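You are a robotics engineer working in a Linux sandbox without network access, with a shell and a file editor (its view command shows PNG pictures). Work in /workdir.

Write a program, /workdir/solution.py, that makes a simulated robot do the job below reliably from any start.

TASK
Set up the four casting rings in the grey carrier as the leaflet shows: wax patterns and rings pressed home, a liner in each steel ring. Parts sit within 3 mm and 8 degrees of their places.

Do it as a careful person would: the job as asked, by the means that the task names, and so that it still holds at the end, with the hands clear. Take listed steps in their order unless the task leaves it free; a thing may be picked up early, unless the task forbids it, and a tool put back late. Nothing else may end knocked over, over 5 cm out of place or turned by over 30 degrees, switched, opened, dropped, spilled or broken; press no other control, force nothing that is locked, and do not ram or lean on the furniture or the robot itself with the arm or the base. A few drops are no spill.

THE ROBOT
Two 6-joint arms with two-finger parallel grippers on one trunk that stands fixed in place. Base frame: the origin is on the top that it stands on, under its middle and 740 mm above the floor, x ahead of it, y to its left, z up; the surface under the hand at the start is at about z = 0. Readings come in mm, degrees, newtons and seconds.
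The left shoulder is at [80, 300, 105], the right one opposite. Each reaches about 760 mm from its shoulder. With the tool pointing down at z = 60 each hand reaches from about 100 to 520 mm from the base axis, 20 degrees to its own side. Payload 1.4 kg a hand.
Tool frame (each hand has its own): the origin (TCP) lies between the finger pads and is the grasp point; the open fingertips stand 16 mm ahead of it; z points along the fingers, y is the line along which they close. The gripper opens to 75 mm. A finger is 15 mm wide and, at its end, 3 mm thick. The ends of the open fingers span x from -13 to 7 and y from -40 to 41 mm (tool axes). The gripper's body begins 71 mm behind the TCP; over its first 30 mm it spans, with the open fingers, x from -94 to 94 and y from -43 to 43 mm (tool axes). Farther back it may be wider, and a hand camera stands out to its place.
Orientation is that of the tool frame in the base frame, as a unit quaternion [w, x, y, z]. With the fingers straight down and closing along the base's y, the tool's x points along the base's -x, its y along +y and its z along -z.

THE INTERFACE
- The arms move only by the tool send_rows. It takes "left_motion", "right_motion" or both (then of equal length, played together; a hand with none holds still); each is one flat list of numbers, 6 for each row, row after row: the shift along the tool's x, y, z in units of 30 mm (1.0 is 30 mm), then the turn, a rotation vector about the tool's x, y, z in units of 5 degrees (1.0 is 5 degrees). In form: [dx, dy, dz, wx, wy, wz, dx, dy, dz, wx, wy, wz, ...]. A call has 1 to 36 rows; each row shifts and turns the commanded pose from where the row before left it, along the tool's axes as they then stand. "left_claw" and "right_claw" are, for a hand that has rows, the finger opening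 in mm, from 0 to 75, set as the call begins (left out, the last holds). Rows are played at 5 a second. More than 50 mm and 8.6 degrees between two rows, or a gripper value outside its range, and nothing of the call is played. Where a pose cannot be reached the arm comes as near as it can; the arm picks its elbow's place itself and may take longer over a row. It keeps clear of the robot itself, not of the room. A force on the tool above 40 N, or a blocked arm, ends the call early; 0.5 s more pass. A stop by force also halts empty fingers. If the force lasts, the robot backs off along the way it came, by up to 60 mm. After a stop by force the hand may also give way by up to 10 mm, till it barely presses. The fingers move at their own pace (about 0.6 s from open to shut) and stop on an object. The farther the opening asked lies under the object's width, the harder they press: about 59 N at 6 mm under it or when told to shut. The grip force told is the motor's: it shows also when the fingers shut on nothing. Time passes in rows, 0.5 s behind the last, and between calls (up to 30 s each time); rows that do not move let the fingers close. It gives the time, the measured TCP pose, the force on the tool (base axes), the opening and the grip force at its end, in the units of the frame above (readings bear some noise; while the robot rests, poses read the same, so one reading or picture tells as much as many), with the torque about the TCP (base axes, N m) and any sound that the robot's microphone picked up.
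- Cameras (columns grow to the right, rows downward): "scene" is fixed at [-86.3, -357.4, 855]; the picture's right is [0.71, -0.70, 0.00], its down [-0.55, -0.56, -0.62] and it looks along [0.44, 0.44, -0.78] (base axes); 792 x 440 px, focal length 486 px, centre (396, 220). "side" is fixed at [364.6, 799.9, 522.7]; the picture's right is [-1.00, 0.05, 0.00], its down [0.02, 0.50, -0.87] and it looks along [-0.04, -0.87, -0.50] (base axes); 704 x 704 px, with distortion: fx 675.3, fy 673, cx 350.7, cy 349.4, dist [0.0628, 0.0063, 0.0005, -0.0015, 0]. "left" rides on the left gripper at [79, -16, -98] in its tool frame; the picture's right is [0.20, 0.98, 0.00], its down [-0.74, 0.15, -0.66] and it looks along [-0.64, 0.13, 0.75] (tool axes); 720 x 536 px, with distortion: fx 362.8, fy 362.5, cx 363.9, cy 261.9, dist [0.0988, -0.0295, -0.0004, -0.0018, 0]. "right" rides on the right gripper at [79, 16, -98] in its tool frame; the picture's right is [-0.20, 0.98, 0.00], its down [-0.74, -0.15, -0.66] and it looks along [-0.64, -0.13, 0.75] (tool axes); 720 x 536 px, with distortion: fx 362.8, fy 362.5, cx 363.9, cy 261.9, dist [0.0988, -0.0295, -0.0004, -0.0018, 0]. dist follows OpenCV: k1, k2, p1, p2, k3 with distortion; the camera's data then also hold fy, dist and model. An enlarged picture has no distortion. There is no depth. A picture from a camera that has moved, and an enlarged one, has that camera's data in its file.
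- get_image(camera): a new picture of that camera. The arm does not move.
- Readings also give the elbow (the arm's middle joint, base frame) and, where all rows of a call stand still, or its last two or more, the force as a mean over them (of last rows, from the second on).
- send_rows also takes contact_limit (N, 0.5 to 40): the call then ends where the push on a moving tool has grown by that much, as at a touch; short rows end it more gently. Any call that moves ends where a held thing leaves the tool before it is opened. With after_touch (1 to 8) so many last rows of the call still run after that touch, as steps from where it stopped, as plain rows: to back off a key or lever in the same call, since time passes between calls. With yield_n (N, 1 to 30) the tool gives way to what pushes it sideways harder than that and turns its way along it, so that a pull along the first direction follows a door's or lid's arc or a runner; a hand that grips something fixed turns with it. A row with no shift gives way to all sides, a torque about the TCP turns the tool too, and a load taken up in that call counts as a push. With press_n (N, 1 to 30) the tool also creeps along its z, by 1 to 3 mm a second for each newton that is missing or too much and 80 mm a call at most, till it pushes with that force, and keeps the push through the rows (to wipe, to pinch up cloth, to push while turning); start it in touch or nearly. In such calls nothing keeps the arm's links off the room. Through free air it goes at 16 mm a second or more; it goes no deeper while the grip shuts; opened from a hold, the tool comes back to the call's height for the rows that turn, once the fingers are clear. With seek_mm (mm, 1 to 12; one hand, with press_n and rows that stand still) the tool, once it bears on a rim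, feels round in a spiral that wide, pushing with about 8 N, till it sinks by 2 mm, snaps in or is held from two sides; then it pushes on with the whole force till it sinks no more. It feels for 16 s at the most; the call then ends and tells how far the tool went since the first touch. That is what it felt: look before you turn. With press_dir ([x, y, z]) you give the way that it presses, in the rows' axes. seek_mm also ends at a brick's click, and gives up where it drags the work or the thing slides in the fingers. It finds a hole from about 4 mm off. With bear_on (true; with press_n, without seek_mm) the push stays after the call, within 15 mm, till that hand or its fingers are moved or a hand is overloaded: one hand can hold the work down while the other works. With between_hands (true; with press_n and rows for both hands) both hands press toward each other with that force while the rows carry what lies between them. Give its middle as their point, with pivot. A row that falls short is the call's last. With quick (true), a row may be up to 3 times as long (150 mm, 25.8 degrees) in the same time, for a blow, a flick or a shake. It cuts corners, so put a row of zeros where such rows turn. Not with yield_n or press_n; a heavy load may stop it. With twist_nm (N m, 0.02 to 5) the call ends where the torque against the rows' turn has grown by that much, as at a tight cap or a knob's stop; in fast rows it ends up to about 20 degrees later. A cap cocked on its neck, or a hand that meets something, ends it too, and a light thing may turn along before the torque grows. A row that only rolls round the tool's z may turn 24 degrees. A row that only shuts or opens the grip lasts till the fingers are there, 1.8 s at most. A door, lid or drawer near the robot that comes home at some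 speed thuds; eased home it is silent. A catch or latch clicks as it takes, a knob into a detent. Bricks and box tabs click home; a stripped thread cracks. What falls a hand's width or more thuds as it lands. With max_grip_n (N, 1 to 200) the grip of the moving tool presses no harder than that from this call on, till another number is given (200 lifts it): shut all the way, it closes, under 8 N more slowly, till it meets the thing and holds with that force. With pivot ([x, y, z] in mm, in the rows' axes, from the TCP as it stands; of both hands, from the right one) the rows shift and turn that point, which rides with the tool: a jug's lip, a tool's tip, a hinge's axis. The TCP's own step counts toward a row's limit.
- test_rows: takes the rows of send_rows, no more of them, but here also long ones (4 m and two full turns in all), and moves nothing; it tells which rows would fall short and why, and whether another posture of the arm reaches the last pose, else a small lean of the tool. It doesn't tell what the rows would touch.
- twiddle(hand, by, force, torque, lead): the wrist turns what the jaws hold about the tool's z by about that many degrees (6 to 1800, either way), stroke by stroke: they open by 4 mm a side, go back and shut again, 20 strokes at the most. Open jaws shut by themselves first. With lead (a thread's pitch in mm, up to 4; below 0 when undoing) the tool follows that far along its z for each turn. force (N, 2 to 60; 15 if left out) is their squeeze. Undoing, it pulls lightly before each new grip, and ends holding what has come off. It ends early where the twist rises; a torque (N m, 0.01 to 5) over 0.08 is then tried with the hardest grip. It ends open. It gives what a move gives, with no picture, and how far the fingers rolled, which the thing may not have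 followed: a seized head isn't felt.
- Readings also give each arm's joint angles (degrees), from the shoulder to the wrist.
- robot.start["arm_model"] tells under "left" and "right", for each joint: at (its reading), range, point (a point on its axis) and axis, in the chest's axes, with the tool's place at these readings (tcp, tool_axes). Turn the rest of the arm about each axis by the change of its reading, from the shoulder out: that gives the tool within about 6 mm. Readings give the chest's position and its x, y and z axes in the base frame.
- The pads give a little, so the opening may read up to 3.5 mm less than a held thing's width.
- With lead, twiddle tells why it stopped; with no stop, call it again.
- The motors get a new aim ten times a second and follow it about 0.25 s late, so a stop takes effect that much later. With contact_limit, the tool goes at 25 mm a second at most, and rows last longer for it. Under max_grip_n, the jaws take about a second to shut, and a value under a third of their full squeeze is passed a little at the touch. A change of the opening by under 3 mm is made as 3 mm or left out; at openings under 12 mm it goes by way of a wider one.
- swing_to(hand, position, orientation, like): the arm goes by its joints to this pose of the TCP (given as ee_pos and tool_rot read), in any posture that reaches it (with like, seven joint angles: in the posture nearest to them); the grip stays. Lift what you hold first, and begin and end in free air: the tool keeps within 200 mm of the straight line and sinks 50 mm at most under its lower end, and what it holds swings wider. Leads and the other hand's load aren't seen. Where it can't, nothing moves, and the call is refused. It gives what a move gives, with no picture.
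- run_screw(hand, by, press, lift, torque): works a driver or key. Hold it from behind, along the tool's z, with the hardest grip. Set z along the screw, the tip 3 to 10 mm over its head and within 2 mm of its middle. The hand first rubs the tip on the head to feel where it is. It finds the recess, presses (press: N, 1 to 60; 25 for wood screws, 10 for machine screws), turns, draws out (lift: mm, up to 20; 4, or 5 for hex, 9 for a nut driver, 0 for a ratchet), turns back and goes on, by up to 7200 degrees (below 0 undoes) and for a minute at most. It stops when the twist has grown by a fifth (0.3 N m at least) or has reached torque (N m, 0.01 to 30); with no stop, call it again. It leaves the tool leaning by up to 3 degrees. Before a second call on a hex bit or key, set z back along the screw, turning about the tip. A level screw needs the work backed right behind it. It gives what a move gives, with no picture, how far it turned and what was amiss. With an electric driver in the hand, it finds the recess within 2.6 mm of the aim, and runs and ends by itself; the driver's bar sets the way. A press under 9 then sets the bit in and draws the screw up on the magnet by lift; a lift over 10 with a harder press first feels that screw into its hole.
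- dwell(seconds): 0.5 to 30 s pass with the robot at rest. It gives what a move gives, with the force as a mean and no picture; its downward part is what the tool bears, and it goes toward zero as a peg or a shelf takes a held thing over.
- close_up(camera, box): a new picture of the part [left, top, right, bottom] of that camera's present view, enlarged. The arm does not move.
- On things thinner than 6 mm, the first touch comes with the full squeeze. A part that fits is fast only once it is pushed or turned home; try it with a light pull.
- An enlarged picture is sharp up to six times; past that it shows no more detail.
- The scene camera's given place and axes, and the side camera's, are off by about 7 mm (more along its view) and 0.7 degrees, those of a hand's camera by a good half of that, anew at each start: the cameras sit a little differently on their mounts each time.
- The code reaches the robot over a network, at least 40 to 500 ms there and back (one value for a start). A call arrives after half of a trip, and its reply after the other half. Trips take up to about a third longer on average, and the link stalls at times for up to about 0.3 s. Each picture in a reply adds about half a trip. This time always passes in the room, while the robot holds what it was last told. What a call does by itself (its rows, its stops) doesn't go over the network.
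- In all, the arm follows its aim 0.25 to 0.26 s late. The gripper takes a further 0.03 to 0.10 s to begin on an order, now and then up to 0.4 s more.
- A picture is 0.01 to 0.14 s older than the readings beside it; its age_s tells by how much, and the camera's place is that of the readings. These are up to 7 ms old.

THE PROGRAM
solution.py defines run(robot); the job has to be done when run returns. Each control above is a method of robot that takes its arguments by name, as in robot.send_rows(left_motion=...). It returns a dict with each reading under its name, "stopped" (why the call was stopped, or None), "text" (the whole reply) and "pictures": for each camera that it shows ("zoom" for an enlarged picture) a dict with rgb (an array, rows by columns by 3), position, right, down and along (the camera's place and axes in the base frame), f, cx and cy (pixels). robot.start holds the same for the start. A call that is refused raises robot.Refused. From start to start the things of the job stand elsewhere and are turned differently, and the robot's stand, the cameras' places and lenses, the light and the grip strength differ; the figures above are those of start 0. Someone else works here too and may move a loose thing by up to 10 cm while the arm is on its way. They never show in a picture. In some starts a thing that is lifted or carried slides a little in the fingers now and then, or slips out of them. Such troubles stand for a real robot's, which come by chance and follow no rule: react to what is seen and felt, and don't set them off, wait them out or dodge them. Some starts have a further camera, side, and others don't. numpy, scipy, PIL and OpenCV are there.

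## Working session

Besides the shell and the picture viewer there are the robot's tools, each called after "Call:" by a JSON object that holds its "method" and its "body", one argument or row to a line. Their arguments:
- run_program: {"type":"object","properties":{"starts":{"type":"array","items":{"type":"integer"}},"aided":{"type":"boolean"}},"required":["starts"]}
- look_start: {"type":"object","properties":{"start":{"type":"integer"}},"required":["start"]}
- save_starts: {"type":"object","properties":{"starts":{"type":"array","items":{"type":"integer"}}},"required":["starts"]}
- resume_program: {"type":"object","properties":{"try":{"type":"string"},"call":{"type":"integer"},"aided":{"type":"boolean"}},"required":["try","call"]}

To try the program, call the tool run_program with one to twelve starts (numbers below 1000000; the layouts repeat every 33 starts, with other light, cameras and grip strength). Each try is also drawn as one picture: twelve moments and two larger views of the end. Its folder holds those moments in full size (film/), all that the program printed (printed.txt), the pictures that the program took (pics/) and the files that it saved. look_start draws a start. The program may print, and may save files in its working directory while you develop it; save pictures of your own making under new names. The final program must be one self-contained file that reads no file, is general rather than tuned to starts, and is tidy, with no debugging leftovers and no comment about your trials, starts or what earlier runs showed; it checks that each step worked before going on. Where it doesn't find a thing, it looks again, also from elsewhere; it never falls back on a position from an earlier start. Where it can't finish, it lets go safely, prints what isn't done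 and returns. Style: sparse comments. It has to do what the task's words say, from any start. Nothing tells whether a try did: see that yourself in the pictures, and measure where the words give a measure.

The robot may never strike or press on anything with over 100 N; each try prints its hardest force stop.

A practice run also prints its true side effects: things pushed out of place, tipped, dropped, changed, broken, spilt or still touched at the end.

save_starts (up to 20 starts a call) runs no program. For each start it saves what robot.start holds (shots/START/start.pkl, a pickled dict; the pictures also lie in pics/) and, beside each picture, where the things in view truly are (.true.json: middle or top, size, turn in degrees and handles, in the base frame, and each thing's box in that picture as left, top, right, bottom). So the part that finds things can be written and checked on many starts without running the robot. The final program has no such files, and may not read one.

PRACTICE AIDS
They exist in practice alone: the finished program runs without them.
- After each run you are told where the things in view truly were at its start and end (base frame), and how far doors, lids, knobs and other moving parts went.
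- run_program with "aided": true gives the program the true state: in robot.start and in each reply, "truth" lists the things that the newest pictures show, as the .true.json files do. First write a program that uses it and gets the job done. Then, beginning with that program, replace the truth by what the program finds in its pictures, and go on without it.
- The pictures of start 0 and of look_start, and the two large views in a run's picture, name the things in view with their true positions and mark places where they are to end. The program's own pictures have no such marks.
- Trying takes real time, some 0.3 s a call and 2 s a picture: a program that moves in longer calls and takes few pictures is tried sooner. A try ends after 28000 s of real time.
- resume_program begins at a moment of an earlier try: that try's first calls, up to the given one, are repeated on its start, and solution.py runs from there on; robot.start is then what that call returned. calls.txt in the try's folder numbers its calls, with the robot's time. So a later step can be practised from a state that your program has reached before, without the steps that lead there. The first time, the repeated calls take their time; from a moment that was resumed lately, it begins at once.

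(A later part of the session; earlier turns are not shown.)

```bash
cd /workdir; cat src/d_things.py
```

```text
# ---------------------------------------------------------------- the things on the table

def tube(radius, wall, height):
    return Shape(circles=[(0, 0, z, r) for r in (radius, radius - wall) for z in (height, 0)],
                 walls=[(radius, 0, radius, height)], solids=[(radius - wall, radius, 0, height)])


def sprue_base(radius):
    return Shape(circles=[(0, 0, 17, radius), (0, 0, 22, 5.6), (0, 0, 0, radius), (0, 0, 17, radius - 2.5),
                          (0, 0, 22, 3.55)], walls=[(radius, 0, radius, 17), (11, 4.7, 5.6, 22)],
                 solids=[(radius - 2.5, radius, 0, 17), (0, radius, 0, 4.7), (0, 5.6, 0, 22), (0, 8, 0, 14)])


def wax_pattern(colour, count, spread):
    """A stem with a ball, and large and small crowns in turn around it."""
    crowns = [(turn(Z, k * 2 * np.pi / count) @ shift(spread, 0, 32.7), np.array([(4.5, 5, 3.1), (3.3, 4.3, 3.1)][k % 2]), 3.3)
              for k in range(count)]
    shape = Shape(circles=[(0, 0, .2, 1.2)], walls=[(2, 1.5, 2, 17)], solids=[(0, 1.2, .2, 2), (0, 2, 1.5, 19)],
                  lumps=crowns + [(shift(z=21.2), np.array([3.9, 3.9, 4.1]), 1.9)], colour=colour)
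    shape.radius, shape.height, shape.crowns = 5 + .77 * spread, 36, np.array([T[:3, 3] for T, _, _ in crowns])
    shape.balls = np.array([(0, 0, z, 2) for z in (2, 6, 10, 14)] + [(0, 0, 21, 4)] + [(*crown, 4.5) for crown in shape.crowns])
    return shape


class Part:
    def __init__(self, kind, pocket, name, colour, shape, rests):
        """rests lists the poses in which the part can lie on the table, with its middle over the origin."""
        self.kind, self.pocket, self.name, self.colour, self.shape = kind, pocket, name, colour, shape
        self.rests, self.pose, self.guesses, self.tried = rests, None, [], []
        self.placed = self.snapped = self.doubted = self.done = False
        self.tries = self.presses = self.cleared = 0
        self.trouble = 'an earlier step is not done'
        self.soft, self.snaps = kind != 'pattern' and 'steel' not in name, kind in ('pattern', 'ring')
        self.give = .06 if 'steel' in name else {'base': .2, 'pattern': .65, 'ring': .4, 'liner': .12}[kind]
        self.middle, self.squash = shape.height / 2 * UP, np.eye(4)

    @property
    def centre(self):
        return apply(self.pose, self.middle)

    @property
    def underside(self):
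        return self.lowest(self.pose)

    @property
    def overturned(self):
        """Whether the part has to be tipped before a hand can set it in."""
        return lean(self.pose) > {'base': 40, 'pattern': 100}.get(self.kind, 180) * DEG

    def lowest(self, pose):
        """The height of the lowest point at each pose."""
        if self.kind == 'pattern':
            return (apply(pose, self.shape.balls[:, :3])[..., 2] - self.shape.balls[:, 3]).min(-1)
        _, outer, bottom, top = self.shape.solids.T
        rise, sine = pose[..., 2, 2:3], np.sin(lean(pose))[..., None]
        return pose[..., 2, 3] + (np.minimum(rise * bottom, rise * top) - outer * sine).min(-1)

    def distance(self, points):
        p = apply(inv(self.pose), points.reshape(-1, 3)).reshape(points.shape)
        if self.kind == 'pattern':
            return (length(p[..., None, :] - self.shape.balls[:, :3]) - self.shape.balls[:, 3]).min(-1)
        height = 18 if self.kind == 'base' else self.shape.height
        return slab_distance(length(p[..., :2]) - self.shape.radius, abs(p[..., 2] - height / 2) - height / 2)

    def shows_colour(self, views):
        """Whether the part's outline runs along its own colour. Steel mirrors any colour."""
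        tints = [view.tint(self.colour, view.project(apply(self.pose, visible_outline(view, self.shape, self.pose, 2.)[0])))
                 for view in views]
        return self.colour == 'grey' or np.concatenate([[1.], *tints]).mean() > .8

    def is_gone(self, views):
        """Whether pictures show bare table where the part was."""
        if self.kind == 'pattern':
            points = apply(self.pose, grid([-3, 0, 3], [-3, 0, 3], [21, 31]))
        else:
            points = apply(self.pose @ turn(Z, np.arange(6) * np.pi / 3), grid([self.shape.radius - 4], [0], [4, 13]))
        empty, seen = emptiness(views, points.reshape(-1, 3))
        return empty.sum() > .8 * seen.sum()

    def hides(self, eye, points):
        rays = unit(eye - points)
        along = ((self.centre - points) * rays).sum(-1)
        hidden = length(points + np.maximum(along, 0)[:, None] * rays - self.centre) < 42
        steps = np.maximum(along[hidden, None] + np.arange(-40, 40, 1.2), 1.5)
        marched = apply(inv(self.pose), (points[hidden, None] + rays[hidden, None] * steps[..., None]).reshape(-1, 3))
        hidden[hidden] = self.shape.contains(marched, .4).reshape(steps.shape).any(-1)
        return hidden


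class Carrier:
    name = 'carrier'
    shape = Shape(circles=DISCS.circles + [(*POCKETS[c], 14, BASE_RADII[c] + .75) for c in COLOURS],
                  lines=[((75 * s, -60, 14), (75 * s, 60, 14)) for s in (-1, 1)]
                  + [((-62, 73 * s, 14), (62, 73 * s, 14)) for s in (-1, 1)])

    def __init__(self, pose):
        self.pose = pose

    def distance(self, points):
        p = apply(inv(self.pose), points.reshape(-1, 3)).reshape(points.shape)
        return slab_distance(abs(p[..., 0]) - 75, abs(p[..., 1]) - 73, p[..., 2] - 14)

    def hides(self, eye, points):
        return self.distance(points) < 1


def slab_distance(*gaps):
    gaps = np.stack(gaps, -1)
    return length(np.maximum(gaps, 0)) + np.minimum(gaps.max(-1), 0)


def parts_list():
    """The parts in the order of the leaflet's steps."""
    def lying(height, tilt, middle):
        return shift(z=height) @ turn(Y, tilt * DEG) @ shift(z=-middle)

    parts = [Part('base', c, c + ' sprue base', c, sprue_base(BASE_RADII[c]), [np.eye(4)]) for c in COLOURS]
    parts += [Part('pattern', c, c + ' wax pattern', c, wax_pattern(c, count, spread),
                   [lying(floor + 1.7 + 18 * np.cos(tilt * DEG), tilt, 18) for floor in (0, 11)])
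              for c, count, spread, tilt in zip(COLOURS, (1, 2, 3, 4), (0, 6.2, 7.7, 9.3), (87, 87, 77, 72))]
    for kind, pocket, name, colour, radius, wall, height in [
            ('ring', 'red', 'small steel ring', 'grey', 17, 1.5, 54),
            ('ring', 'green', 'green silicone ring', 'green', 20, 2.9, 54),
            ('ring', 'yellow', 'yellow silicone ring', 'yellow', 22.5, 2.9, 54),
            ('ring', 'blue', 'large steel ring', 'grey', 25, 1.5, 54),
            ('liner', 'red', 'small ring liner', 'grey', 14.7, 1.5, 50),
            ('liner', 'blue', 'large ring liner', 'grey', 22.7, 1.5, 50)]:
        parts.append(Part(kind, pocket, name, colour, tube(radius, wall, height),
                          [np.eye(4), lying(radius, 90, height / 2)]))
    return parts


def mean_over_views(views, points, judge):
    """The mean of judge(view, selection) over the views that show each point."""
    total, count = np.zeros(len(points)), np.zeros(len(points))
    for view in views:
        weight = view.shows(points) * np.clip(2.4 - length(points - view.eye) / 250, 0, 1)
        if weight.any():
            total[weight > 0] += weight[weight > 0] * judge(view, weight > 0)
            count += weight
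    return total / (count + .7)


def colour_score(views, colour, points):
    return mean_over_views(views, points, lambda view, k: view.has_colour(colour, points[k]))


def likeness(views, part, T, slack):
    """How well the pictures agree with a part at each of many poses that may be slack mm off."""
    def sides(view, k, z, aside):
        across = unit(np.cross(T[k, :3, 2], T[k, :3, 3] - view.eye))
        return apply(T[k], z[:, None] * UP) + aside[:, None] * across[:, None]

    def rims(view, k):
        out, along = spokes(12)
        r, _, _, top = part.shape.walls[0]
        points = apply(T[k], np.vstack([r * out + z * UP for _, _, z, r in part.shape.circles[:2]]))
        points = np.hstack([points, sides(view, k, *grid(np.array([.2, .5, .8]) * top, [-r, r]).T)])
        tangents = np.vstack([along, along, [UP] * 6]) @ np.swapaxes(T[k, :3, :3], 1, 2)
        return view.agreement(points, tangents, slack).mean(-1)

    def stem(view, k):
        z, aside, worth = np.array([(2, 0, 2), (6, 0, 1), (10, 0, 1), (14, 0, 1), (18, 0, 1), (21, 2, 1), (21, -2, 1),
                                    (26, 0, 1), (-3.5, 0, -2)]
                                   + [(z, aside, -1.2) for z in (1, 7, 13) for aside in (-4.5, 4.5)]).T
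        return view.has_colour(part.colour, sides(view, k, z, aside)) @ worth / 9

    if len(T) > 6000:
        return np.concatenate([likeness(views, part, half, slack) for half in np.array_split(T, 2)])
    return mean_over_views(views, apply(T, part.middle / 2), stem if part.kind == 'pattern' else rims)


def peaks(scores, points, count):
    """The indices of the best scores that lie apart from each other."""
    scores, found = scores.copy(), []
    while len(found) < count and (scores > .12).any():
        found.append(scores.argmax())
        scores[length(points - points[found[-1]]) < 15] = 0
    return found


def candidates(views, part, places):
    """The likeliest resting poses of a part over some places on the table, each with a score."""
    found = []
    for rest in part.rests:
        upright = lean(rest) == 0
        probe = apply(rest, part.middle) + (UP * 8 if part.kind == 'base' else 0)
        kept = places if upright and part.colour == 'grey' else \
            places[colour_score(views, part.colour, places + probe) > (.5 if part.colour == 'grey' else .3)]
        turns = turn(Z, np.arange(0, 1 if upright else 360 if part.kind == 'pattern' else 180, 9) * DEG) @ rest
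        scores = np.array([likeness(views, part, shift(*kept.T) @ T, 2) for T in turns])
        for k in peaks(scores.max(0), kept, 4):
            score, T = scores[:, k].max(), shift(*kept[k]) @ turns[scores[:, k].argmax()]
            if part.kind != 'pattern':
                centre = apply(T, part.middle)
                near = sorted((v for v in views if v.shows(centre)), key=lambda view: length(view.eye - centre))[:7]
                T = fit(near, part.shape, T, shift(*centre), [4, 4, 1, .02, .02, .15], (4, 3, 2, 1.5), 3.)[0]
                score = support(near, part.shape, T, 1)
            found.append((score, T))
    return found


def best_spin(views, part, T, screens=()):
    """The pose turned about the part's own axis so that its crowns agree with the pictures."""
    poses = T @ turn(Z, np.arange(0, 360 if part.kind == 'pattern' else 1, 10) * DEG)
    return max(poses, key=lambda pose: support(views, part.shape, pose, 1.3, screens))


def anywhere(views, part, point):
    """Rough poses of a part that may lie any way round near a point."""
    places = point * [1, 1, 0] + rng.uniform([-65, -65, 2], [65, 65, 62], (150000, 3))
    if part.colour != 'grey':
        places = places[colour_score(views, part.colour, places) > .5]
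    if len(places) < 5:
        return []
    poses = shift(*rng.choice(places, 120000).T)
    poses[:, :3, :3] = Rotation.from_quat(rng.normal(size=(len(poses), 4))).as_matrix()
    centring = shift(*-part.middle)
    poses = poses[np.argsort(-likeness(views, part, poses @ centring, 4))[:400]]
    for slack in (4, 3, 2, 1.5):
        trials = poses[:, None] @ twist(rng.normal(size=(40, 6)) * [.6, .6, .6, .025, .025, 0] * slack)
        scores = likeness(views, part, trials.reshape(-1, 4, 4) @ centring, slack).reshape(len(poses), -1)
        poses = trials[np.arange(len(poses)), scores.argmax(1)]
    return [poses[k] @ centring for k in peaks(scores.max(1), poses[:, :3, 3], 3)]


def measure(views, part, pose, screens):
    """Finds a part from a rough pose in pictures whose cameras are a little off. Gives its pose and a score."""
    def refine(views, T, scale, slack):
        T = best_spin(views, part, T, screens)
        return search(views, part.shape, T, shift(*apply(T, part.middle)), spread * scale, screens, slack, 1.)

    tilt = .2 if part.kind == 'pattern' else .06
    x, pivot, spread = np.zeros(6), shift(*apply(pose, part.middle)), np.array([4, 4, 3, tilt, tilt, .2])
    for scale in (1, .6, .3):
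        trials = x + rng.normal(size=(1200, 6)) * scale
        scores = likeness(views, part, nudged(pose, trials * spread, pivot), 2.5 * scale) - .008 * (trials ** 2).sum(-1)
        x = trials[np.argsort(-scores)[:8]].mean(0)
    pose = nudged(pose, x * spread, pivot)
    poses, scores = zip(*[refine([view], pose, .6, 2.) for view in views])
    seen = apply(np.array(poses), part.middle)
    rays = unit(seen - [view.eye for view in views])
    across = np.eye(3) - .97 * rays[:, :, None] * rays[:, None, :]
    centre = np.linalg.solve(across.sum(0), np.einsum('vij,vj->i', across, seen))
    gaps = np.einsum('vij,vj->vi', across, centre - seen)
    views = [view.shifted(gap) for view, gap in zip(views, gaps)]
    best = np.argmax(scores)
    pose, score = refine(views, shift(*centre - seen[best]) @ poses[best], .3, 1.)
    if part.kind in ('ring', 'liner') and lean(pose) > 90 * DEG:
        pose = pose @ shift(z=part.shape.height) @ turn(X, np.pi)
    return pose, min(score, min(scores) + .12) - .04 * max(0, length(gaps).max() - 3)


class Leaflet:
    WIDTH, HEIGHT, LEAN = 420, 265, .53

    def __init__(self, pose):
        self.pose = pose

    def distance(self, points):
        x, y, z = np.moveaxis(apply(inv(self.pose), points.reshape(-1, 3)).reshape(points.shape), -1, 0)
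        return slab_distance((self.LEAN * z - x) / np.hypot(1, self.LEAN), abs(y) - self.WIDTH / 2, z - self.HEIGHT) - 3


def emptiness(views, points):
    """For each point, how many pictures show bare table through it, and how many show it at all."""
    empty, seen = np.zeros((2, len(points)))
    for view in views:
        near = np.flatnonzero(abs(points - view.eye)[:, :2].max(-1) < 520)
        pixels = view.project(points[near])
        shown = view.sample(view.robot_depth(), pixels) > 1e5
        table = cv2.erode(view.colour('table'), np.ones((3, 3))) > 0
        empty[near] += shown & view.sample(table, pixels)
        seen[near] += shown
    return empty, seen


def footprint_scores(views, poses, inside, outside):
    """For each pose of a footprint, how well the table is covered inside it and bare outside."""
    low, high = poses[:, :2, 3].min(0) - 240, poses[:, :2, 3].max(0) + 240
    xs, ys = (np.arange(a, b, 2.) for a, b in zip(low, high))
    empty, seen = emptiness(views, grid(xs, ys, [0.]))
    covered = (np.clip(1 - 6 * empty / (seen + .1), -1, 1) * (seen > 0)).reshape(len(xs), -1)
    return sum(sign * ndimage.map_coordinates(covered, ((apply(poses, point)[:, :2] - low) / 2).T, order=0)
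               for points, sign in ((inside, 1), (outside, -1)) for point in points)


def find_leaflets(views):
    half = Leaflet.WIDTH / 2
    inside = np.vstack([grid([3, 30], np.linspace(3 - half, half - 3, 12), [0]),
                        grid([10, 20, 40, 60, 80], [3 - half, half - 3], [0])])
    outside = np.vstack([grid([-3, -8], np.linspace(-half, half, 12), [0]),
                         grid([10, 20, 40], [-3 - half, half + 3], [0])])
    x, y, yaw = grid(np.arange(420, 620, 3), np.arange(-700, 750, 4), np.arange(-15, 16) * DEG).T
    poses, leaflets = shift(x, y) @ turn(Z, yaw), []
    scores = footprint_scores(views, poses, inside, outside)
    while scores.max() > 15:
        k = scores.argmax()
        leaflets.append(Leaflet(poses[k]))
        scores[abs(y - y[k]) < Leaflet.WIDTH] = 0
    return leaflets


def track_carrier(views, last):
    """The carrier's rough pose, somewhere around its last one."""
    x, y, yaw = grid(np.arange(-130, 131, 2.5), np.arange(-130, 131, 2.5), np.arange(-30, 31, 2) * DEG).T
    poses, along = shift(x, y) @ last @ turn(Z, yaw), np.linspace(-58, 58, 9)
    inside, outside = (np.vstack([grid([-75 - gap, 75 + gap], along, [0]), grid(along, [-73 - gap, 73 + gap], [0])])
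                       for gap in (-2, 4))
    scores = footprint_scores(views, poses, inside, outside)
    x, y, yaw = (v[scores > scores.max() - 1.5].mean() for v in (x, y, yaw))
    return shift(x, y) @ last @ turn(Z, yaw)


class Clutter:
    """Whatever else stands on the table: the space that no picture shows to be empty."""
    STEP, CORNER = 5., np.array([-60., -520., 2.])

    def __init__(self, views):
        shape = (146, 270, 22)
        points = self.CORNER + self.STEP * grid(*map(np.arange, shape))
        empty, seen = (a.reshape(shape) for a in emptiness(views, points))
        solid, points = empty < np.clip(.25 * seen, .5, 3.5), points.reshape(*shape, 3)
        solid[..., 3:] = np.logical_and.accumulate(solid[..., 3:], -1)
        self.ground, self.bare = points[..., 0, :] * [1, 1, 0], ~solid[..., 0]
        self.table = ndimage.binary_closing(np.pad(self.bare, 10), iterations=9)[10:-10, 10:-10]
        crowded = (self.ground[..., 1] < -100) & (self.ground[..., 0] > 130)
        self.height = (solid * points[..., 2]).max(-1) * (self.table | crowded)
        self.height = np.where(self.ground[..., 0] < 130, np.minimum(self.height, 5), self.height)
        self.explain([])

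    def explain(self, things):
        """Takes known things off the map."""
        for thing in things:
            margin = 8 if isinstance(thing, Part) else 18
            self.height *= np.minimum(*(thing.distance(self.ground + z * UP) for z in (4, 15))) > margin
        blobs = ndimage.label(ndimage.binary_opening(self.height > 0, np.ones((3, 3))))[0]
        large = (blobs > 0) & (np.bincount(blobs.ravel())[blobs] > 30)
        self.height = ndimage.grey_opening(self.height, (2, 2)) * ndimage.binary_dilation(large)
        self.field = ndimage.distance_transform_edt(np.arange(40) * self.STEP > self.height[..., None] - 1) * self.STEP

    def carve(self, views):
        """Lowers the map where closer pictures show bare table through it."""
        taken = self.height > 0
        levels = self.CORNER[2] + self.STEP * np.arange(22)
        empty, _ = emptiness(views, (self.ground[taken][:, None] + levels[:, None] * UP).reshape(-1, 3))
        self.height[taken] = (levels * (empty.reshape(-1, 22) == 0) * (levels <= self.height[taken][:, None])).max(-1)
        self.explain([])

    def cells(self, points):
        return np.moveaxis((points - self.CORNER) / self.STEP, -1, 0)

    def on_table(self, points):
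        return ndimage.map_coordinates(self.table, self.cells(points)[:2], order=0)

    def distance(self, points):
        return ndimage.map_coordinates(self.field, self.cells(points), order=1, mode='nearest') - self.STEP / 2
```

```bash
cd /workdir; cat src/e_world.py
```

```text
# ---------------------------------------------------------------- the room and the ways through it

MAST = np.array([(0, 0, 15, 58)] + [(-.28 * z, 0, z, 42) for z in range(60, 700, 35)], float)
ARM_FOOT = np.array([(60, 300, z, 52) for z in (20, 65)], float)
TIPS, LIMB_BALLS = 24, 14


class World:
    def __init__(self, robot):
        self.robot = robot
        self.arms = [Arm(robot, name) for name in ('left', 'right')]
        self.arms[1].partner, self.arms[0].partner = self.arms
        self.parts, self.leaflets, self.clutter, self.carrier = parts_list(), [], None, None
        self.views, self.in_doubt = [], False

    def loose(self, ignore=()):
        """The parts whose place is known and that no hand holds."""
        return [p for p in self.parts if p.pose is not None and p not in ignore and all(p is not a.held for a in self.arms)]

    def robot_balls(self, arm):
        """All of the robot that does not belong to this arm's moving links."""
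        other = arm.partner
        return np.vstack([MAST, ARM_FOOT, ARM_FOOT * [1, -1, 1, 1], other.balls(other.q, other.width, load=False)])

    def look(self, arm, point=None, half=None):
        other = arm.partner
        fingers = place_balls(other.tool, finger_balls(FINGER_FILLING, other.width))
        return View(arm, np.vstack([self.robot_balls(arm), fingers, arm.balls(arm.q, arm.width)[-LIMB_BALLS:]]), point, half)

    def apart(self, balls, arm, q):
        """The distance between balls and an arm at given joint angles."""
        theirs = arm.balls(q, arm.width)
        mine, theirs = (b[..., np.r_[0:52:5, 52:b.shape[-2]], :] for b in (balls, theirs))
        return (length(mine[..., None, :3] - theirs[:, :3]) - mine[..., None, 3] - theirs[:, 3]).min((-1, -2))

    def room(self, arm, q, width, ignore=(), load=True, alone=False):
        """The least distance between an arm and everything else. Fingertips may touch the table and the carrier."""
        balls = arm.balls(q, width, load)
        p, r = balls[..., :3], balls[..., 3]
        x, y, z = np.moveaxis(p, -1, 0)
        if self.clutter is None:
            gap = np.minimum.reduce([(455 + .5 * z - x) * .89, z - np.clip(60 - .5 * (y + 100), 60, 100), 720 - abs(y)])
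        else:
            allowance = np.repeat([20, 4, -6], [TIPS, z.shape[-1] - TIPS - LIMB_BALLS, LIMB_BALLS])
            gap = np.minimum(z, self.carrier.distance(p)) + allowance
            for thing in [self.clutter] + self.leaflets + self.loose(ignore):
                gap = np.minimum(gap, thing.distance(p))
        body = np.minimum(arm.body_gap(q, balls), arm.zone_gap(q, width)) - arm.shyness
        gap, other = np.minimum((gap - r)[..., :-3].min(-1), body / 2), arm.partner
        return gap if alone else np.minimum(gap, self.apart(balls, other, other.q) - 15 - arm.shyness)

    def margins(self, arm, q, width):
        """The room, and the height over anything that may have been put on the table unseen."""
        balls = arm.balls(q, width)[..., :-5, :]
        return np.stack([self.room(arm, q, width), (balls[..., 2] - balls[..., 3]).min(-1) - 32], -1)

    def route(self, arm, goal, width):
        """Joint waypoints to a goal, with margins that may shrink only near either end."""
        start = arm.q
        ends = np.array([start, goal])
        levers = np.array([500, 500, 400, 280, 220, 150.])
        at_ends = self.margins(arm, ends, width)

        def passable(a, b):
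            q = np.linspace(a, b, int(length((b - a) * levers) / 25) + 3)
            away = length((q[:, None] - ends) * levers)[..., None]
            return (self.margins(arm, q, width) > np.minimum(18, (at_ends - 2 + .1 * away).min(1))).all()

        if passable(start, goal):
            return [goal]
        trees = [[start]], [[goal]]
        for k in range(400):
            t = (k % 2, rng.uniform())[k > 11]
            T = arm.tool_at(start + t * (goal - start))
            q = arm.joints_for(shift(z=rng.uniform(20, 100)) @ T) if k < 12 else \
                start + t * (goal - start) + rng.normal([0, -8, -12, 0, 0, 0], 6 + k / 20) * DEG * [1, 1, 1, 1.5, 1.5, 2]
            q = np.clip(q, arm.low + 3 * DEG, arm.high - 3 * DEG)
            if np.isnan(q).any() or self.margins(arm, q, width).min() < (18, 10)[k % 3 == 2]:
                continue
            found = []
            for tree in trees:
                near = sorted(tree, key=lambda path: length((path[-1] - q) * levers))[:2]
                path = next((path for path in [tree[0]] + near if passable(path[-1], q)), None)
                if path:
                    tree.append(path + [q])
                    found.append(path)
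            if len(found) == 2:
                return found[0][1:] + [q] + found[1][::-1]
        raise Setback('no free way')

    def travel(self, arm, goal, width=None):
        if np.isnan(goal).any():
            raise Setback('out of reach')
        for _ in range(3):
            try:
                return arm.follow(self.route(arm, goal, max(width or 0, arm.width)), width=width, hold=2)
            except Refusal:
                continue
        raise Setback('the arm cannot go there')

    def park(self, arm):
        goal = np.array([55 * arm.side, -25, 5, -12, 0, 0]) * DEG
        if abs(arm.q - goal).max() > 4 * DEG:
            self.travel(arm, goal)

    def sees(self, arm, q, points, width=0.):
        """Which points the camera would see from these joint angles."""
        camera = arm.tool_at(q) @ arm.lens_pose()
        p = apply(inv(camera), points)
        inside = (abs(p[:, 0]) < .85 * p[:, 2]) & (p[:, 1] > -.62 * p[:, 2]) & (p[:, 1] < .25 * p[:, 2])
        own = arm.balls(q, width)
        balls = np.vstack([np.delete(own, np.s_[69:76], 0), self.robot_balls(arm)])
        inside[inside] = ~blocked(camera[:3, 3], points[inside], balls + [0, 0, 0, 2])
        return inside, camera[:3, 3]

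    def survey_poses(self, arm, count):
        """Joint angles from which the camera covers this arm's half of the table."""
        points = grid(np.arange(0, 601, 30), np.arange(-90, 750 if arm.side > 0 else 420, 30) * arm.side, [10.])
        q = rng.uniform([-100, -60, -50, -50, -40, -112], [100, 50, 45, -5, 40, 112], (2500, 6)) * DEG
        T = arm.tool_at(q)
        q = q[(T[:, 2, 3] > 110) & (T[:, 2, 3] < 300) & ((T @ arm.mount)[:, 2, 2] < -.45)]
        q = q[self.room(arm, q, 0) > 30]
        worth = []
        for pose in q:
            seen, eye = self.sees(arm, pose, points)
            reach = length(points - eye)
            worth.append(seen * np.clip((520 - reach) / 150, 0, 1) * np.clip((eye[2] / reach - .5) / .2, 0, 1))
        worth, wanted, chosen = np.array(worth), np.ones(len(points)), []
        for _ in range(count):
            best = (worth @ wanted).argmax()
            wanted *= 1 - .65 * worth[best]
            worth[abs(q - q[best]).max(-1) < 15 * DEG] = 0
            chosen.append(q[best])
        return chosen

    def tour(self, arm, poses):
        """Takes a whole picture at each of the poses."""
        poses, views = list(poses), []
        while poses:
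            q = poses.pop(int(length((np.array(poses) - arm.q) * [2, 1, 1, 1, 1, 1]).argmin()))
            try:
                self.travel(arm, q, 0)
                views.append(self.look(arm))
            except Setback:
                continue
        self.views += views
        return views

    def survey(self):
        self.views = []
        for arm in self.arms:
            self.tour(arm, self.survey_poses(arm, 10 if arm.side > 0 else 7))
            self.park(arm)

    def target_poses(self, arm, point, count, taken):
        """Joint angles that differ as much as may be and all see a point."""
        corners, q = point + grid([-60, 0, 60], [-60, 0, 60], [0]), np.zeros((0, 6))
        for far in (300, 300, 400, 520, 700):
            more = look_poses(arm, point, (.65 * far, far), 4000)
            more = more[arm.tool_at(more)[:, 2, 3] < 280][:500]
            q = np.vstack([q] + [pose for pose in more[self.room(arm, more, 0) > 28]
                                 for seen, eye in [self.sees(arm, pose, corners)]
                                 if seen.all() and eye[2] > .3 * length(eye - point)])
            if len(q) > 4 * count:
                break
        chosen = []
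        for _ in range(min(count, len(q))):
            others = np.array(taken + chosen or [arm.q])
            chosen.append(q[length((q[:, None] - others) * [2, 1.5, 1.5, 1, 1, .6]).min(-1).argmax()])
        return chosen

    def balance(self):
        """Takes each camera's colour cast from the table, and where it sees its own fingertips."""
        points = grid(np.arange(120, 430, 10), np.arange(-280, 300, 10), [0.])
        for arm in self.arms:
            views = [view for view in self.views if view.arm is arm]
            if views:
                samples = [view.sample(view.chroma(), view.project(points))[view.shows(points)] for view in views]
                arm.cast = (np.median(np.vstack(samples), 0) - TABLE_CHROMA).astype(np.float32)
                arm.fingertip = find_fingertip(views)
        for view in self.views:
            view.cache = {}

    def sight_carrier(self, views):
        return [(view, inv(view.pose) @ T) for view in views for T in [find_discs(view)] if T is not None]

    def get_bearings(self):
        """Looks over the whole table and calibrates both arms on the carrier. Gives the carrier's pose."""
        for arm in self.arms:
            arm.swing(np.r_[arm.q[0], 0, 0, -20 * DEG, 0, arm.q[5]])
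        for arm in self.arms:
            self.park(arm)
        for _ in range(3):
            self.survey()
            self.balance()
            sightings = self.sight_carrier(self.views)
            if not sightings:
                continue
            carrier, misses = calibrate(self.arms, sightings)
            for arm in self.arms:
                taken = []
                for count in (3, 8, 4, 4):
                    if sum(view.arm is arm for view, _ in sightings) < 11 or len(taken) < 8:
                        poses = self.target_poses(arm, carrier[:3, 3], count, taken)
                        sightings += self.sight_carrier(self.tour(arm, poses))
                        carrier, misses = calibrate(self.arms, sightings)
                        taken += poses
                self.park(arm)
            if len(misses) > 9 and np.percentile(misses, 80) < 5:
                for view in self.views:
                    view.update()
                return carrier
        raise Setback('the carrier was not found')

    def map_table(self):
        self.carrier = Carrier(self.get_bearings())
        self.leaflets = find_leaflets(self.views)
        self.take_stock(self.parts)

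    def remap(self):
        """Looks over the table again, for the carrier and for the parts that are not where they were."""
        for arm in self.arms:
            self.park(arm)
        self.survey()
        fits = [self.fit_carrier(pose) for pose in (self.carrier.pose, track_carrier(self.views, self.carrier.pose))]
        self.move_carrier(max(fits, key=lambda pair: pair[1])[0])
        self.take_stock([part for part in self.parts if not part.placed and (part.pose is None or part.is_gone(self.views))])

    def fit_carrier(self, pose):
        self.move_carrier(pose)
        near = sorted(self.views, key=lambda view: length(view.eye - pose[:3, 3]) + 1e3 * ~view.shows(pose[:3, 3]))[:5]
        pose, _ = search(near, self.carrier.shape, pose, pose, [4, 4, .01, 1e-4, 1e-4, .02], self.loose(), 3.)
        note('carrier', pose[:2, 3], support(near, self.carrier.shape, pose, 1.5, self.loose()))
        return pose, support(near, self.carrier.shape, pose, 1.5, self.loose())

    def move_carrier(self, pose):
        for part in self.parts:
            if part.placed:
                part.pose = pose @ inv(self.carrier.pose) @ part.pose
        self.carrier.pose = pose

    def take_stock(self, parts):
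        """Maps the clutter and searches the pictures for parts, wherever nothing else is known to be."""
        self.clutter = Clutter(self.views)
        for part in parts:
            part.pose, part.guesses = None, []
        places = grid(np.arange(-30, 660, 3.), np.arange(-400, 800, 3.), [0.])
        places = places[self.clutter.on_table(places)]
        for patterns in (False, True):
            for thing in [self.carrier] + self.leaflets + [p for p in self.loose() if p.kind != 'pattern']:
                places = places[thing.distance(places + 10 * UP) > 3]
            found = [(score - max(0, length(T[:3, 3] - self.carrier.pose[:3, 3]) - 300) / 1500, part, T)
                     for part in parts if (part.kind == 'pattern') == patterns
                     for score, T in candidates(self.views, part, places) if score > .25]
            for _, part, T in sorted(found, key=lambda entry: -entry[0]):
                centre = apply(T, part.middle)
                taken = any(p.distance(centre * [1, 1, .5]) < 3 for p in self.loose([part]) if p.kind != 'pattern')
                if not taken and all(length(centre - apply(guess, part.middle)) > 20 for guess in part.guesses):
                    part.guesses.append(T)
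                    part.pose = part.guesses[0]
        for part in parts:
            part.guesses = part.guesses[1:4]
        note('found', [(p.name, None if p.pose is None else p.centre, len(p.guesses)) for p in parts])
        self.clutter.explain([self.carrier] + self.leaflets + self.loose())
        self.views = []

    def viewpoints(self, arm, point, size, subject):
        """Joint angles from which the camera sees around a point, the rays to the camera, and how good each view is."""
        q, eyes, around = [], [], point + grid([-size, 0, size], [-size, 0, size], [0])
        for near, far in ((150, 250), (220, 340), (320, 520)):
            more = look_poses(arm, point, (near, far), 5000, (-60, 35))[:700]
            for pose in more[self.margins(arm, more, 0).min(-1) > 14][:250]:
                seen, eye = self.sees(arm, pose, around)
                if seen.sum() > 7:
                    q, eyes = q + [pose], eyes + [eye]
            if len(q) > 25:
                break
        if not q:
            raise Setback('it cannot be seen')
        eyes = np.array(eyes)
        rays = around + unit(eyes[:, None] - around) * np.arange(20, 260, 9.)[:, None, None, None]
        hidden = np.any([thing.distance(rays) < 2 for thing in self.leaflets + self.loose(subject) + [self.clutter]], (0, 1))
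        return np.array(q), eyes, -length(eyes - point) / 600 - 1.5 * hidden.mean(-1)

    def two_sides(self, point, size, subject):
        """Brings a camera to two places from which it sees a point well, and yields its arm at each."""
        arm = min(self.arms, key=lambda arm: length(arm.shoulder[:3, 3] - point))
        self.park(arm.partner)
        q, eyes, worth = self.viewpoints(arm, point, size, subject)
        rays = unit(eyes - point)
        first = (worth + rays[:, 2] - length(q - arm.q) / 15).argmax()
        second = (worth + length(np.cross(rays, rays[first])) + .6 * rays[:, 2] - length(q - q[first]) / 12).argmax()
        for k in (first, second):
            self.travel(arm, q[k], 0)
            yield arm
```

```bash
cd /workdir; sed -n 1,370p src/f_job.py
```

```text
# ---------------------------------------------------------------- planning

PAD = np.array([0., 0., 9.])
SPINS = np.arange(0, 360, 10) * DEG
INFEASIBLE = -99
# The height in a part's own frame at which it is gripped; a pattern may also be taken by its ball, to move it aside.
GRIP = {'base': 15.5, 'pattern': 32, 'ring': 36, 'liner': 42}
BALL = 18.5
# Heights over the table: a part's foot once home, the mouth that it enters, its foot on arrival and when let go.
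SEAT = {'base': 8.4, 'pattern': 20.1, 'ring': 13.9, 'liner': 13.9}
MOUTH = {'base': 14, 'pattern': 30.4, 'ring': 25.4, 'liner': 67.9}
ARRIVAL = {'base': 40, 'pattern': 56, 'ring': 72, 'liner': 88}
RELEASE = {'base': 8.4, 'pattern': 23.6, 'ring': 17, 'liner': 63.4}
# How far over its seat a part's foot may stand for a push from above to take it home.
PROUD = {'base': 4, 'pattern': 7.5, 'ring': 7, 'liner': 42}

Grip = namedtuple('Grip', 'height girth opening')
Plan = namedtuple('Plan', 'worth arm tool hold grip move')


def usual_grip(part, clearance=9):
    return Grip(GRIP[part.kind], 2 * part.shape.radius, min(75, 2 * (part.shape.radius + clearance)))


def fingertip_height(tools, opening):
    tips = place_balls(tools, finger_balls(FINGER, opening))
    return (tips[..., 2] - tips[..., 3]).min(-1)


def grasps(part, pose, grip, floor=0):
    """Tool poses that take a part, the part's pose in the tool for each, and how much each is disliked."""
    by_ball = grip.height == BALL
    pad = np.array([1 if by_ball else -3, 0, 12]) if part.kind == 'pattern' else PAD
    if lean(pose) < 40 * DEG:
        tilts = {'base': (0, 15, 30), 'pattern': (0, 20, 40), 'ring': (0, 15, 30, 45), 'liner': (0, 15, 30)}[part.kind]
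        yaws, tilts = grid(SPINS, np.unique(np.outer([-1, 1], tilts))).T
        tools = tool_pose(grip.height * UP, yaws, tilts * DEG) @ shift(*-pad)
        # Fingertips that reach lower than this would jam between a base and its pocket.
        tools = pose @ shift(z=np.maximum(8.5 - fingertip_height(tools, grip.girth), 0)) @ tools
        return tools, inv(tools) @ pose, abs(tilts) / 5 + 25 * abs(tools[:, 2, 1])
    if lean(pose) > 150 * DEG:
        yaws, tilts = grid(SPINS, (-45, -30, 30, 45)).T
        tools = tool_pose(apply(pose, grip.height * UP), yaws, tilts * DEG) @ shift(*-pad)
        return tools, inv(tools) @ pose, abs(tilts) / 8
    ends, tilts = pose[None], (-45, -30, -15, 0, 15, 30, 34, 38, 42, 46)
    if part.kind in ('ring', 'liner'):
        ends, tilts = np.array([pose, pose @ shift(z=part.shape.height) @ turn(X, np.pi)]), tilts[3:]
    end, way, tilt, roll = grid(range(len(ends)), (1, -1), tilts, (0, -15, 15)).T
    ends, points = ends[end], apply(ends[end], grip.height * UP)
    yaws = np.arctan2(way * ends[:, 1, 2], way * ends[:, 0, 2])
    tools = tool_pose(points, yaws, way * tilt * DEG, roll * DEG) @ shift(*-pad)
    costs = 9. * (roll != 0)
    if part.kind == 'pattern':
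        level = np.maximum(points[:, 2] - (5.7 if by_ball else 14), floor) + .7
        tools[:, 2, 3] += level - fingertip_height(tools, grip.opening - 8)
        stem_hidden = np.maximum(tilt + 51 - lean(pose) / DEG, 0)
        costs = 2.2 * costs + (abs(tilt) / 8 if by_ball else stem_hidden / 3)
    return tools, inv(tools) @ ends, costs


def pressing_width(part):
    """The opening at which the fingertips bear on a part's crowns or on either side of its rim."""
    if part.kind == 'pattern':
        return max(0, 2 * part.shape.crowns[0, 0] - 4)
    inner, outer = part.shape.solids[0, :2]
    return inner + outer - (5 if part.kind == 'liner' else 3)


class Planner(World):
    def holder(self, part):
        """The thing that a part goes into."""
        kind = 'ring' if part.kind == 'liner' else 'base'
        return self.carrier if part.kind == 'base' else next(p for p in self.parts if (p.kind, p.pocket) == (kind, part.pocket))

    def seat(self, part):
        return shift(*apply(self.carrier.pose, (*POCKETS[part.pocket], 0))[:2], SEAT[part.kind])

    def mouth(self, part):
        return np.r_[self.seat(part)[:2, 3], MOUTH[part.kind]]

    def pocket_mates(self, part):
        return [p for p in self.parts if p.pocket == part.pocket and (p.placed or p is part)]

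    def ease(self, arm, tools, width, ignore, least, rises=(0, 25, 55)):
        """The room that an arm has while it comes down to each tool pose, marked down for poses that have failed."""
        q = np.array([arm.joints_for(shift(z=rise) @ tools) for rise in rises])
        ease = np.minimum((arm.slack(q).min(0) / DEG - 3) * 2, 15)
        ok = ease > max(least, 0)
        for poses in q:
            if ok.any():
                ease[ok] = np.minimum(ease[ok], self.room(arm, poses[ok], width, ignore, False, True))
                ok &= ease > least
        if ok.any():
            for tool in arm.subject.tried[-5:]:
                ease -= 5 * (length(untwist(inv(tool) @ tools) / np.repeat([50, 25 * DEG], 3)) < 1)
        return np.where(ok, ease, INFEASIBLE)

    def fitting_ease(self, arm, part, tools, least=0):
        return self.ease(arm, tools, 2 * part.shape.radius + 10, [part, self.holder(part)], least, (0, 30, 65))

    def fitting(self, arm, part, in_hand, least=0):
        """The best tool pose for setting a held part into its seat, and the room there."""
        tools = shift(*self.seat(part)[:2, 3], RELEASE[part.kind]) @ turn(Z, SPINS) @ inv(in_hand)
        ease, q = self.fitting_ease(arm, part, tools, least), np.nan_to_num(arm.joints_for(tools))
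        lever = apply(inv(arm.shoulder @ frames(q)[0]), self.mouth(part))[:, 0]
        ease = np.where(ease > INFEASIBLE, ease - np.maximum(220 - lever, 0) / 12, ease)
        k = (ease - 2 * abs(q[:, 4])).argmax()
        return tools[k], ease[k]

    def pressing(self, part):
        """The arm, the tool pose and the point of the tool for pressing on a part in its seat."""
        yaws, tilts = grid(SPINS, [0, -12, 12, -25, 25]).T
        tips = np.c_[1 - 4.5 * np.sign(tilts), 0 * tilts, 16 + 0 * tilts]
        tools = tool_pose(apply(self.seat(part), part.shape.height * UP), yaws, tilts * DEG) @ shift(*-tips.T)
        ease = np.array([self.ease(arm, tools, pressing_width(part), self.pocket_mates(part), 0, (-5, 30)) for arm in self.arms])
        if ease.max() == INFEASIBLE:
            raise Setback('no room to press on it')
        worth = ease - abs(tilts) / 3 - [length(np.nan_to_num(arm.joints_for(tools)) * [1, 0, 0, 0, 0, 2]) for arm in self.arms]
        if part.kind == 'pattern':
            crowns = part.shape.crowns @ part.pose[:3, :3].T
            fingertips = np.multiply.outer([-1, 1], part.shape.crowns[0, 0] * tools[:, None, :2, 1])
            worth -= 4 * length(fingertips - (crowns - crowns.mean(0))[:, :2]).min((0, 2))
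        side, k = np.unravel_index(worth.argmax(), worth.shape)
        return self.arms[side], tools[k], tips[k]

    def taking_ease(self, arm, part, tools, grip, least):
        """Like ease, for fingers that must also have nothing else between them as they shut."""
        ease = self.ease(arm, tools, grip.opening, [] if grip.height == BALL else [part], least)
        ok = ease > INFEASIBLE
        ease[ok] = np.where(self.ease(arm, tools[ok], grip.girth, [part], least - 1, [0]) > INFEASIBLE, ease[ok], INFEASIBLE)
        return ease

    def direct_plan(self, part, pose, grip, known, floor=0, most=np.inf):
        """The best way of taking a part from a pose straight to its seat."""
        tools, holds, costs = grasps(part, pose, grip, floor)
        plans = []
        for arm in self.arms:
            ease = np.full(len(tools), float(INFEASIBLE))
            for k in np.flatnonzero((costs < most) & (holds[:, 2, 2] < -.45)):
                key = arm.name, *np.round(holds[k, :3, 2] * 20), np.round(inv(holds[k])[2, 3])
                if key not in known:
                    known[key] = self.fitting(arm, part, holds[k], 2.5)[1]
                ease[k] = known[key]
            ok = ease > INFEASIBLE
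            ease[ok] = np.minimum(ease[ok], self.taking_ease(arm, part, tools[ok], grip, 2.5))
            plans += [Plan(ease[k] - costs[k] + 5, arm, tools[k], holds[k], grip, None) for k in np.flatnonzero(ease > INFEASIBLE)]
        return max(plans, key=lambda plan: plan.worth, default=Plan(INFEASIBLE, *[None] * 5))

    def plan_with(self, part, grip, aside, leeway):
        """The best plan for a grip. It may be only a move on the table, to where the part can be taken better."""
        over_carrier = self.carrier.distance(apply(part.pose, [grip.height * UP]) * [1, 1, 0])[0] < 0
        floor, known = 14 * over_carrier, {}
        direct = not (aside or part.overturned or grip.height == BALL)
        best = self.direct_plan(part, part.pose, grip, known, floor, np.inf if direct else 0)
        if best.worth < 14:
            tools, holds, costs = grasps(part, part.pose, grip, floor)
            takes = [(arm, self.taking_ease(arm, part, tools, grip, 1 - leeway) - costs - 15) for arm in self.arms]
            for move in self.free_moves(part):
                if best.worth > max(worth.max() for _, worth in takes) + 14:
                    break
                after = max(self.direct_plan(part, move @ part.pose, usual_grip(part), known, most=8).worth - 5, -12)
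                for arm, worth in takes:
                    k = np.flatnonzero(worth + after > best.worth)
                    both = np.minimum(worth[k], self.ease(arm, move @ tools[k], grip.opening, [part], 1) - costs[k] - 15)
                    for j, value in zip(k, both + after):
                        if value > best.worth:
                            best = Plan(value, arm, tools[j], holds[j], grip, move)
        return best

    def plan(self, part, aside, leeway):
        """How to take a part, or None. With leeway the fingers may brush against things."""
        grips = [usual_grip(part), usual_grip(part, 4.5)]
        if part.kind == 'pattern' and lean(part.pose) > 40 * DEG:
            flat = abs(lean(part.pose) - lean(part.rests[0])) < 15 * DEG and part.underside < 4
            grips.insert(2 if flat else 0, Grip(BALL, 8, 17))
        if part.kind == 'base' and part.overturned:
            grips = [grip._replace(height=9) for grip in grips]
        for grip in grips:
            plan = self.plan_with(part, grip, aside, leeway)
            if plan.arm:
                note('plan', part.name, 'worth %.1f' % plan.worth, plan.arm.name, 'tilt %.0f' % (lean(plan.tool @ DOWN) / DEG), 'roll %.0f' % (np.arcsin(plan.tool[2, 1]) / DEG), plan.move is not None, grip, leeway)
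                return plan
        return None

    def free_moves(self, part):
        """Moves that bring a part to a free place on the table. An overturned part is tipped back on the way."""
        places = np.c_[rng.uniform([170, -200], [440, 330], (3000, 2)), np.zeros(3000)]
        places[:, 1] += max(0, self.carrier.pose[1, 3] - 200)
        things = [self.carrier, self.clutter] + self.leaflets + self.loose([part])
        room = np.min([thing.distance(places + z * UP) for thing in things for z in (10, 30)], 0)
        places = places[(room > part.shape.radius + 28) & self.clutter.on_table(places)][:240]
        moves = shift(*places.T) @ turn(Z, rng.uniform(0, 2 * np.pi, len(places))) @ shift(*-part.centre[:2])
        if part.overturned:
            top = part.pose[:3, 2] + rng.normal(size=(len(moves), 3)) * (lean(part.pose) > 150 * DEG)
            goals = rng.uniform(lean(part.rests[0]), (55 if part.kind == 'base' else 105) * DEG, (len(moves), 1))
            angles = np.minimum(lean(part.pose) - goals, rng.uniform(85, 100, goals.shape) * DEG)
            tips = twist(np.c_[0 * top, unit(np.cross(top, UP)) * angles])
            moves = moves @ shift(*part.centre) @ tips @ shift(*-part.centre)
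        return shift(z=np.clip(part.underside, 0, 2) - part.lowest(moves @ part.pose)) @ moves


# ---------------------------------------------------------------- the job

class Job(Planner):
    def leads(self, part):
        """Yields poses near which a loose part may be: as known, as a new look over the table gives, then in the pockets."""
        for again in (False, True):
            if again:
                part.pose = None
                self.remap()
            if part.pose is not None:
                yield part.pose
            while part.guesses:
                yield part.guesses.pop(0)
        for pocket in sorted(POCKETS, key=lambda pocket: pocket != part.pocket):
            yield self.carrier.pose @ shift(*POCKETS[pocket], SEAT[part.kind])

    def is_possible(self, views, part, rivals):
        """Whether a part can lie at its pose: in its own colour, and inside neither the table, the carrier nor a rival."""
        floor = POCKET_FLOOR if self.carrier.distance(part.centre[None] * [1, 1, 0])[0] < -15 else 0
        return part.underside > floor - 5 and part.shows_colour(views) \
            and all(rival.distance(part.centre[None])[0] > -2 for rival in rivals)

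    def inspect(self, part):
        """Looks from two sides for a part, at its pose and around it. Gives a score, the likeliest pose and the pictures."""
        point, others = part.centre, self.loose([part])
        views = [self.look(arm, point, 60 if part.kind == 'pattern' else 80) for arm in self.two_sides(point, 22, [part])]
        self.clutter.carve(views)
        part.pose, score = measure(views, part, part.pose, others + [self.carrier])
        show('inspect', views, part, part.pose, score, part.centre, lean(part.pose) / DEG, part.underside)
        rivals = [p for p in others if p.placed and p.kind == part.kind]
        found = [(score * self.is_possible(views, part, rivals), part.pose, views)]
        if found[0][0] < (.7 if part.kind == 'base' else .55):
            resting = candidates(views, part, point * [1, 1, 0] + grid(*[np.arange(-60, 61, 3.)] * 2, [0]))
            starts = [(.04, T) for _, T in sorted(resting, key=lambda pair: -pair[0])[:2]]
            starts += [(.04 if part.kind == 'pattern' else .1, T) for T in anywhere(views, part, point)]
            if part.kind == 'base':
                starts += [(.1, T @ shift(z=17) @ turn(X, np.pi)) for _, T in starts]
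            for doubt, part.pose in starts:
                for _ in range(2):
                    part.pose, score = measure(views, part, part.pose, others + [self.carrier])
                show('around', views, part, part.pose, score, doubt, part.centre, lean(part.pose) / DEG, part.underside)
                if self.is_possible(views, part, rivals + [p for p in others if not p.placed]):
                    found.append((score - doubt, part.pose, views))
        return max(found, key=lambda entry: entry[0])

    def locate(self, part):
        """Finds and measures a loose part and its close neighbours. The more often it has failed, the longer it looks."""
        score, pose, views = 0, None, None
        for part.pose in self.leads(part):
            try:
                score, pose, views = max((score, pose, views), self.inspect(part), key=lambda entry: entry[0])
            except Setback as reason:
                note('cannot inspect', reason)
            if score > min(.45 + .04 * part.tries, .62):
                break
        if score < .42:
            part.pose, part.tries = None, part.tries + 1
            raise Setback('it was not found')
        part.pose, part.guesses = pose, part.guesses if score < .62 else []
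        part.placed = part.doubted = self.stands(part)
        if abs(part.underside) < 4:
            part.pose = shift(z=-part.underside) @ pose
        self.clutter.explain([part])
        for other in self.loose([part]):
            near = [T for T in [other.pose] + other.guesses if length(apply(T, other.middle) - part.centre) < 50]
            if near and not other.placed:
                pose, score = measure(views, other, near[0], self.loose([other]))
                show('neighbour', views, other, pose, score, apply(pose, other.middle), lean(pose) / DEG)
                other.pose = pose if score > .45 else other.pose

    def pick(self, part, plan):
        arm, grip = plan.arm, plan.grip
        part.pose, part.snapped, part.presses = plan.tool @ plan.hold, False, 0
        arm.subject.tried.append(plan.tool)
        self.park(arm.partner)
        self.travel(arm, arm.joints_for(shift(z=55) @ plan.tool), grip.opening)
        view = self.look(arm, part.centre, 32 if part.kind == 'pattern' else 52)
        pose, score = search([view], part.shape, part.pose, shift(*part.centre), [2, 2, .7, .01, .01, .03],
                             self.loose([part]), 2.)
        show('pregrasp', [view], part, pose, score)
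        if score < .36:
            raise Setback('it has moved')
        tool = shift(*(apply(pose, part.middle) - part.centre) * [1, 1, part.kind != 'pattern']) @ plan.tool
        part.pose = pose
        arm.line_up(tool, PAD, 7, 1.)
        rest = arm.lower(PAD, apply(tool, PAD)[2])
        note('grasp miss', untwist(inv(tool) @ arm.tool) * [1, 1, 1, 57, 57, 57], rest)
        if rest > 5:
            raise Setback('the fingers met something')
        arm.grip(0, 2 if part.soft else 14 if part.kind == 'pattern' else 30)
        arm.play([arm.aim], hold=2)
        note('width', arm.width, grip.girth)
        if not (1 - part.give) * grip.girth < arm.width < grip.girth + 2.5:
            raise Setback('the grip missed it')
        arm.held, arm.in_hand, arm.taken_at = part, inv(arm.tool) @ part.pose, arm.tool
        arm.in_hand[1, 3] -= apply(arm.in_hand, grip.height * UP)[1]
        arm.rise(55)
        if part.kind != 'pattern':
            view = self.look(arm, apply(arm.tool @ arm.in_hand, part.middle), 45)
            self.in_fingers(arm, [view], arm.tool, np.array([2, 1, 2, .03, .06, .03]))

    def in_fingers(self, arm, views, tool, spread):
        """Measures the held part, which may have slid in the fingers."""
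        part = arm.held
        if part.soft:
            across = np.r_[arm.in_hand[1, :2], 0, 0]
            part.squash = np.eye(4) - np.outer(across, across) * max(0, 1 - (arm.width + 1.3) / 2 / part.shape.radius)
        start, pivot = tool @ arm.in_hand @ part.squash, tool @ shift(*apply(arm.in_hand, GRIP[part.kind] * UP))
        pose, score = search(views, part.shape, start, pivot, spread, self.loose(), 1.3)
        if score < .68:
            slid = search(views, part.shape, start, pivot, np.maximum(spread, [4, 1, 4, .04, .14, .04]), self.loose(), 2.5)
            pose, score = slid if slid[1] > score + .05 else (pose, score)
        if score < .4:
            swung = hunt(views, part.shape, start, pivot, [6, 2, 6, .08, .3, .08], self.loose())
            pose, score = swung if swung[1] > score + .1 else (pose, score)
        pose = pose @ inv(part.squash)
        show('held', views, part, pose, score, untwist(inv(pivot) @ pose @ inv(arm.in_hand) @ inv(tool) @ pivot) * [1, 1, 1, 57, 57, 57], screens=self.loose())
        if score < .3:
            raise Setback('it cannot be made out in the fingers')
        arm.in_hand, part.pose = inv(tool) @ pose, pose

    def assembly(self):
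        """The carrier with the rims of the parts that are home in it."""
        rims = [(*POCKETS[p.pocket], SEAT[p.kind] + z, r) for p in self.parts if p.done and p.kind in ('base', 'ring')
                for _, _, z, r in p.shape.circles if z == p.shape.walls[0][3]]
        return Shape(circles=self.carrier.shape.circles[4:] + rims, lines=self.carrier.shape.lines)

    def anchored(self, arm, part, height):
        """A picture of a part's place, its camera set right by the thing that the part goes into.

        Where the hand hides that, its surroundings or the last correction from close by serve; failing both it gives None.
        """
        def register(view, shape, pose, before, doubts, screens, tilt):
            found = []
            for doubt in doubts:
                spread = np.array([2, 2, 2, tilt, tilt, .005]) * doubt
                seen, score = search([view], shape, shift(*before) @ pose, shift(*before + mouth), spread, screens, 1 + .5 * doubt)
                found.append((score - .04 * doubt, score, apply(seen @ inv(pose), mouth) - mouth))
                if score > .65:
                    break
            return max(found, key=lambda entry: entry[0])[1:]

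        holder, mouth = self.holder(part), self.mouth(part)
        view = self.look(arm, mouth + height * UP, 62 if part.kind == 'base' else 48)
        screens, tilt = self.loose([holder]) + [self.carrier] * (part.kind != 'base'), .003 if part.kind == 'base' else .015
        if arm.held or arm.partner.held:
            screens.append(part)
        known = arm.anchor is not None and length(arm.anchor.eye - view.eye) < 50
        before = arm.anchor.offset if known else np.zeros(3)
        score, offset = register(view, holder.shape, holder.pose, before, (.4, 1, 3)[not known:], screens, tilt)
        if score < .55 and part.kind != 'base':
            around, rough = register(self.look(arm, mouth, 100), self.assembly(), self.carrier.pose, before, (1, 3),
                                     screens + [holder], .004)
            note('around', around, rough, 'own', score, offset)
            if around > .5:
                known, before = True, rough
                score, offset = register(view, holder.shape, holder.pose, before, (.4,), screens, tilt)
        view.sure = score > .38
        view.offset = offset if view.sure else before
        self.in_doubt |= length(view.offset) > 11
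        show('anchor', [view], holder, shift(*view.offset) @ holder.pose, score, view.offset, screens=screens)
        view.pose = shift(*-view.offset) @ view.pose
        arm.anchor = view if view.sure or known else None
        return arm.anchor

    def trusted(self, views, part):
        """The anchored pictures. If none shows the thing that a part goes into, that is to be looked for again."""
```

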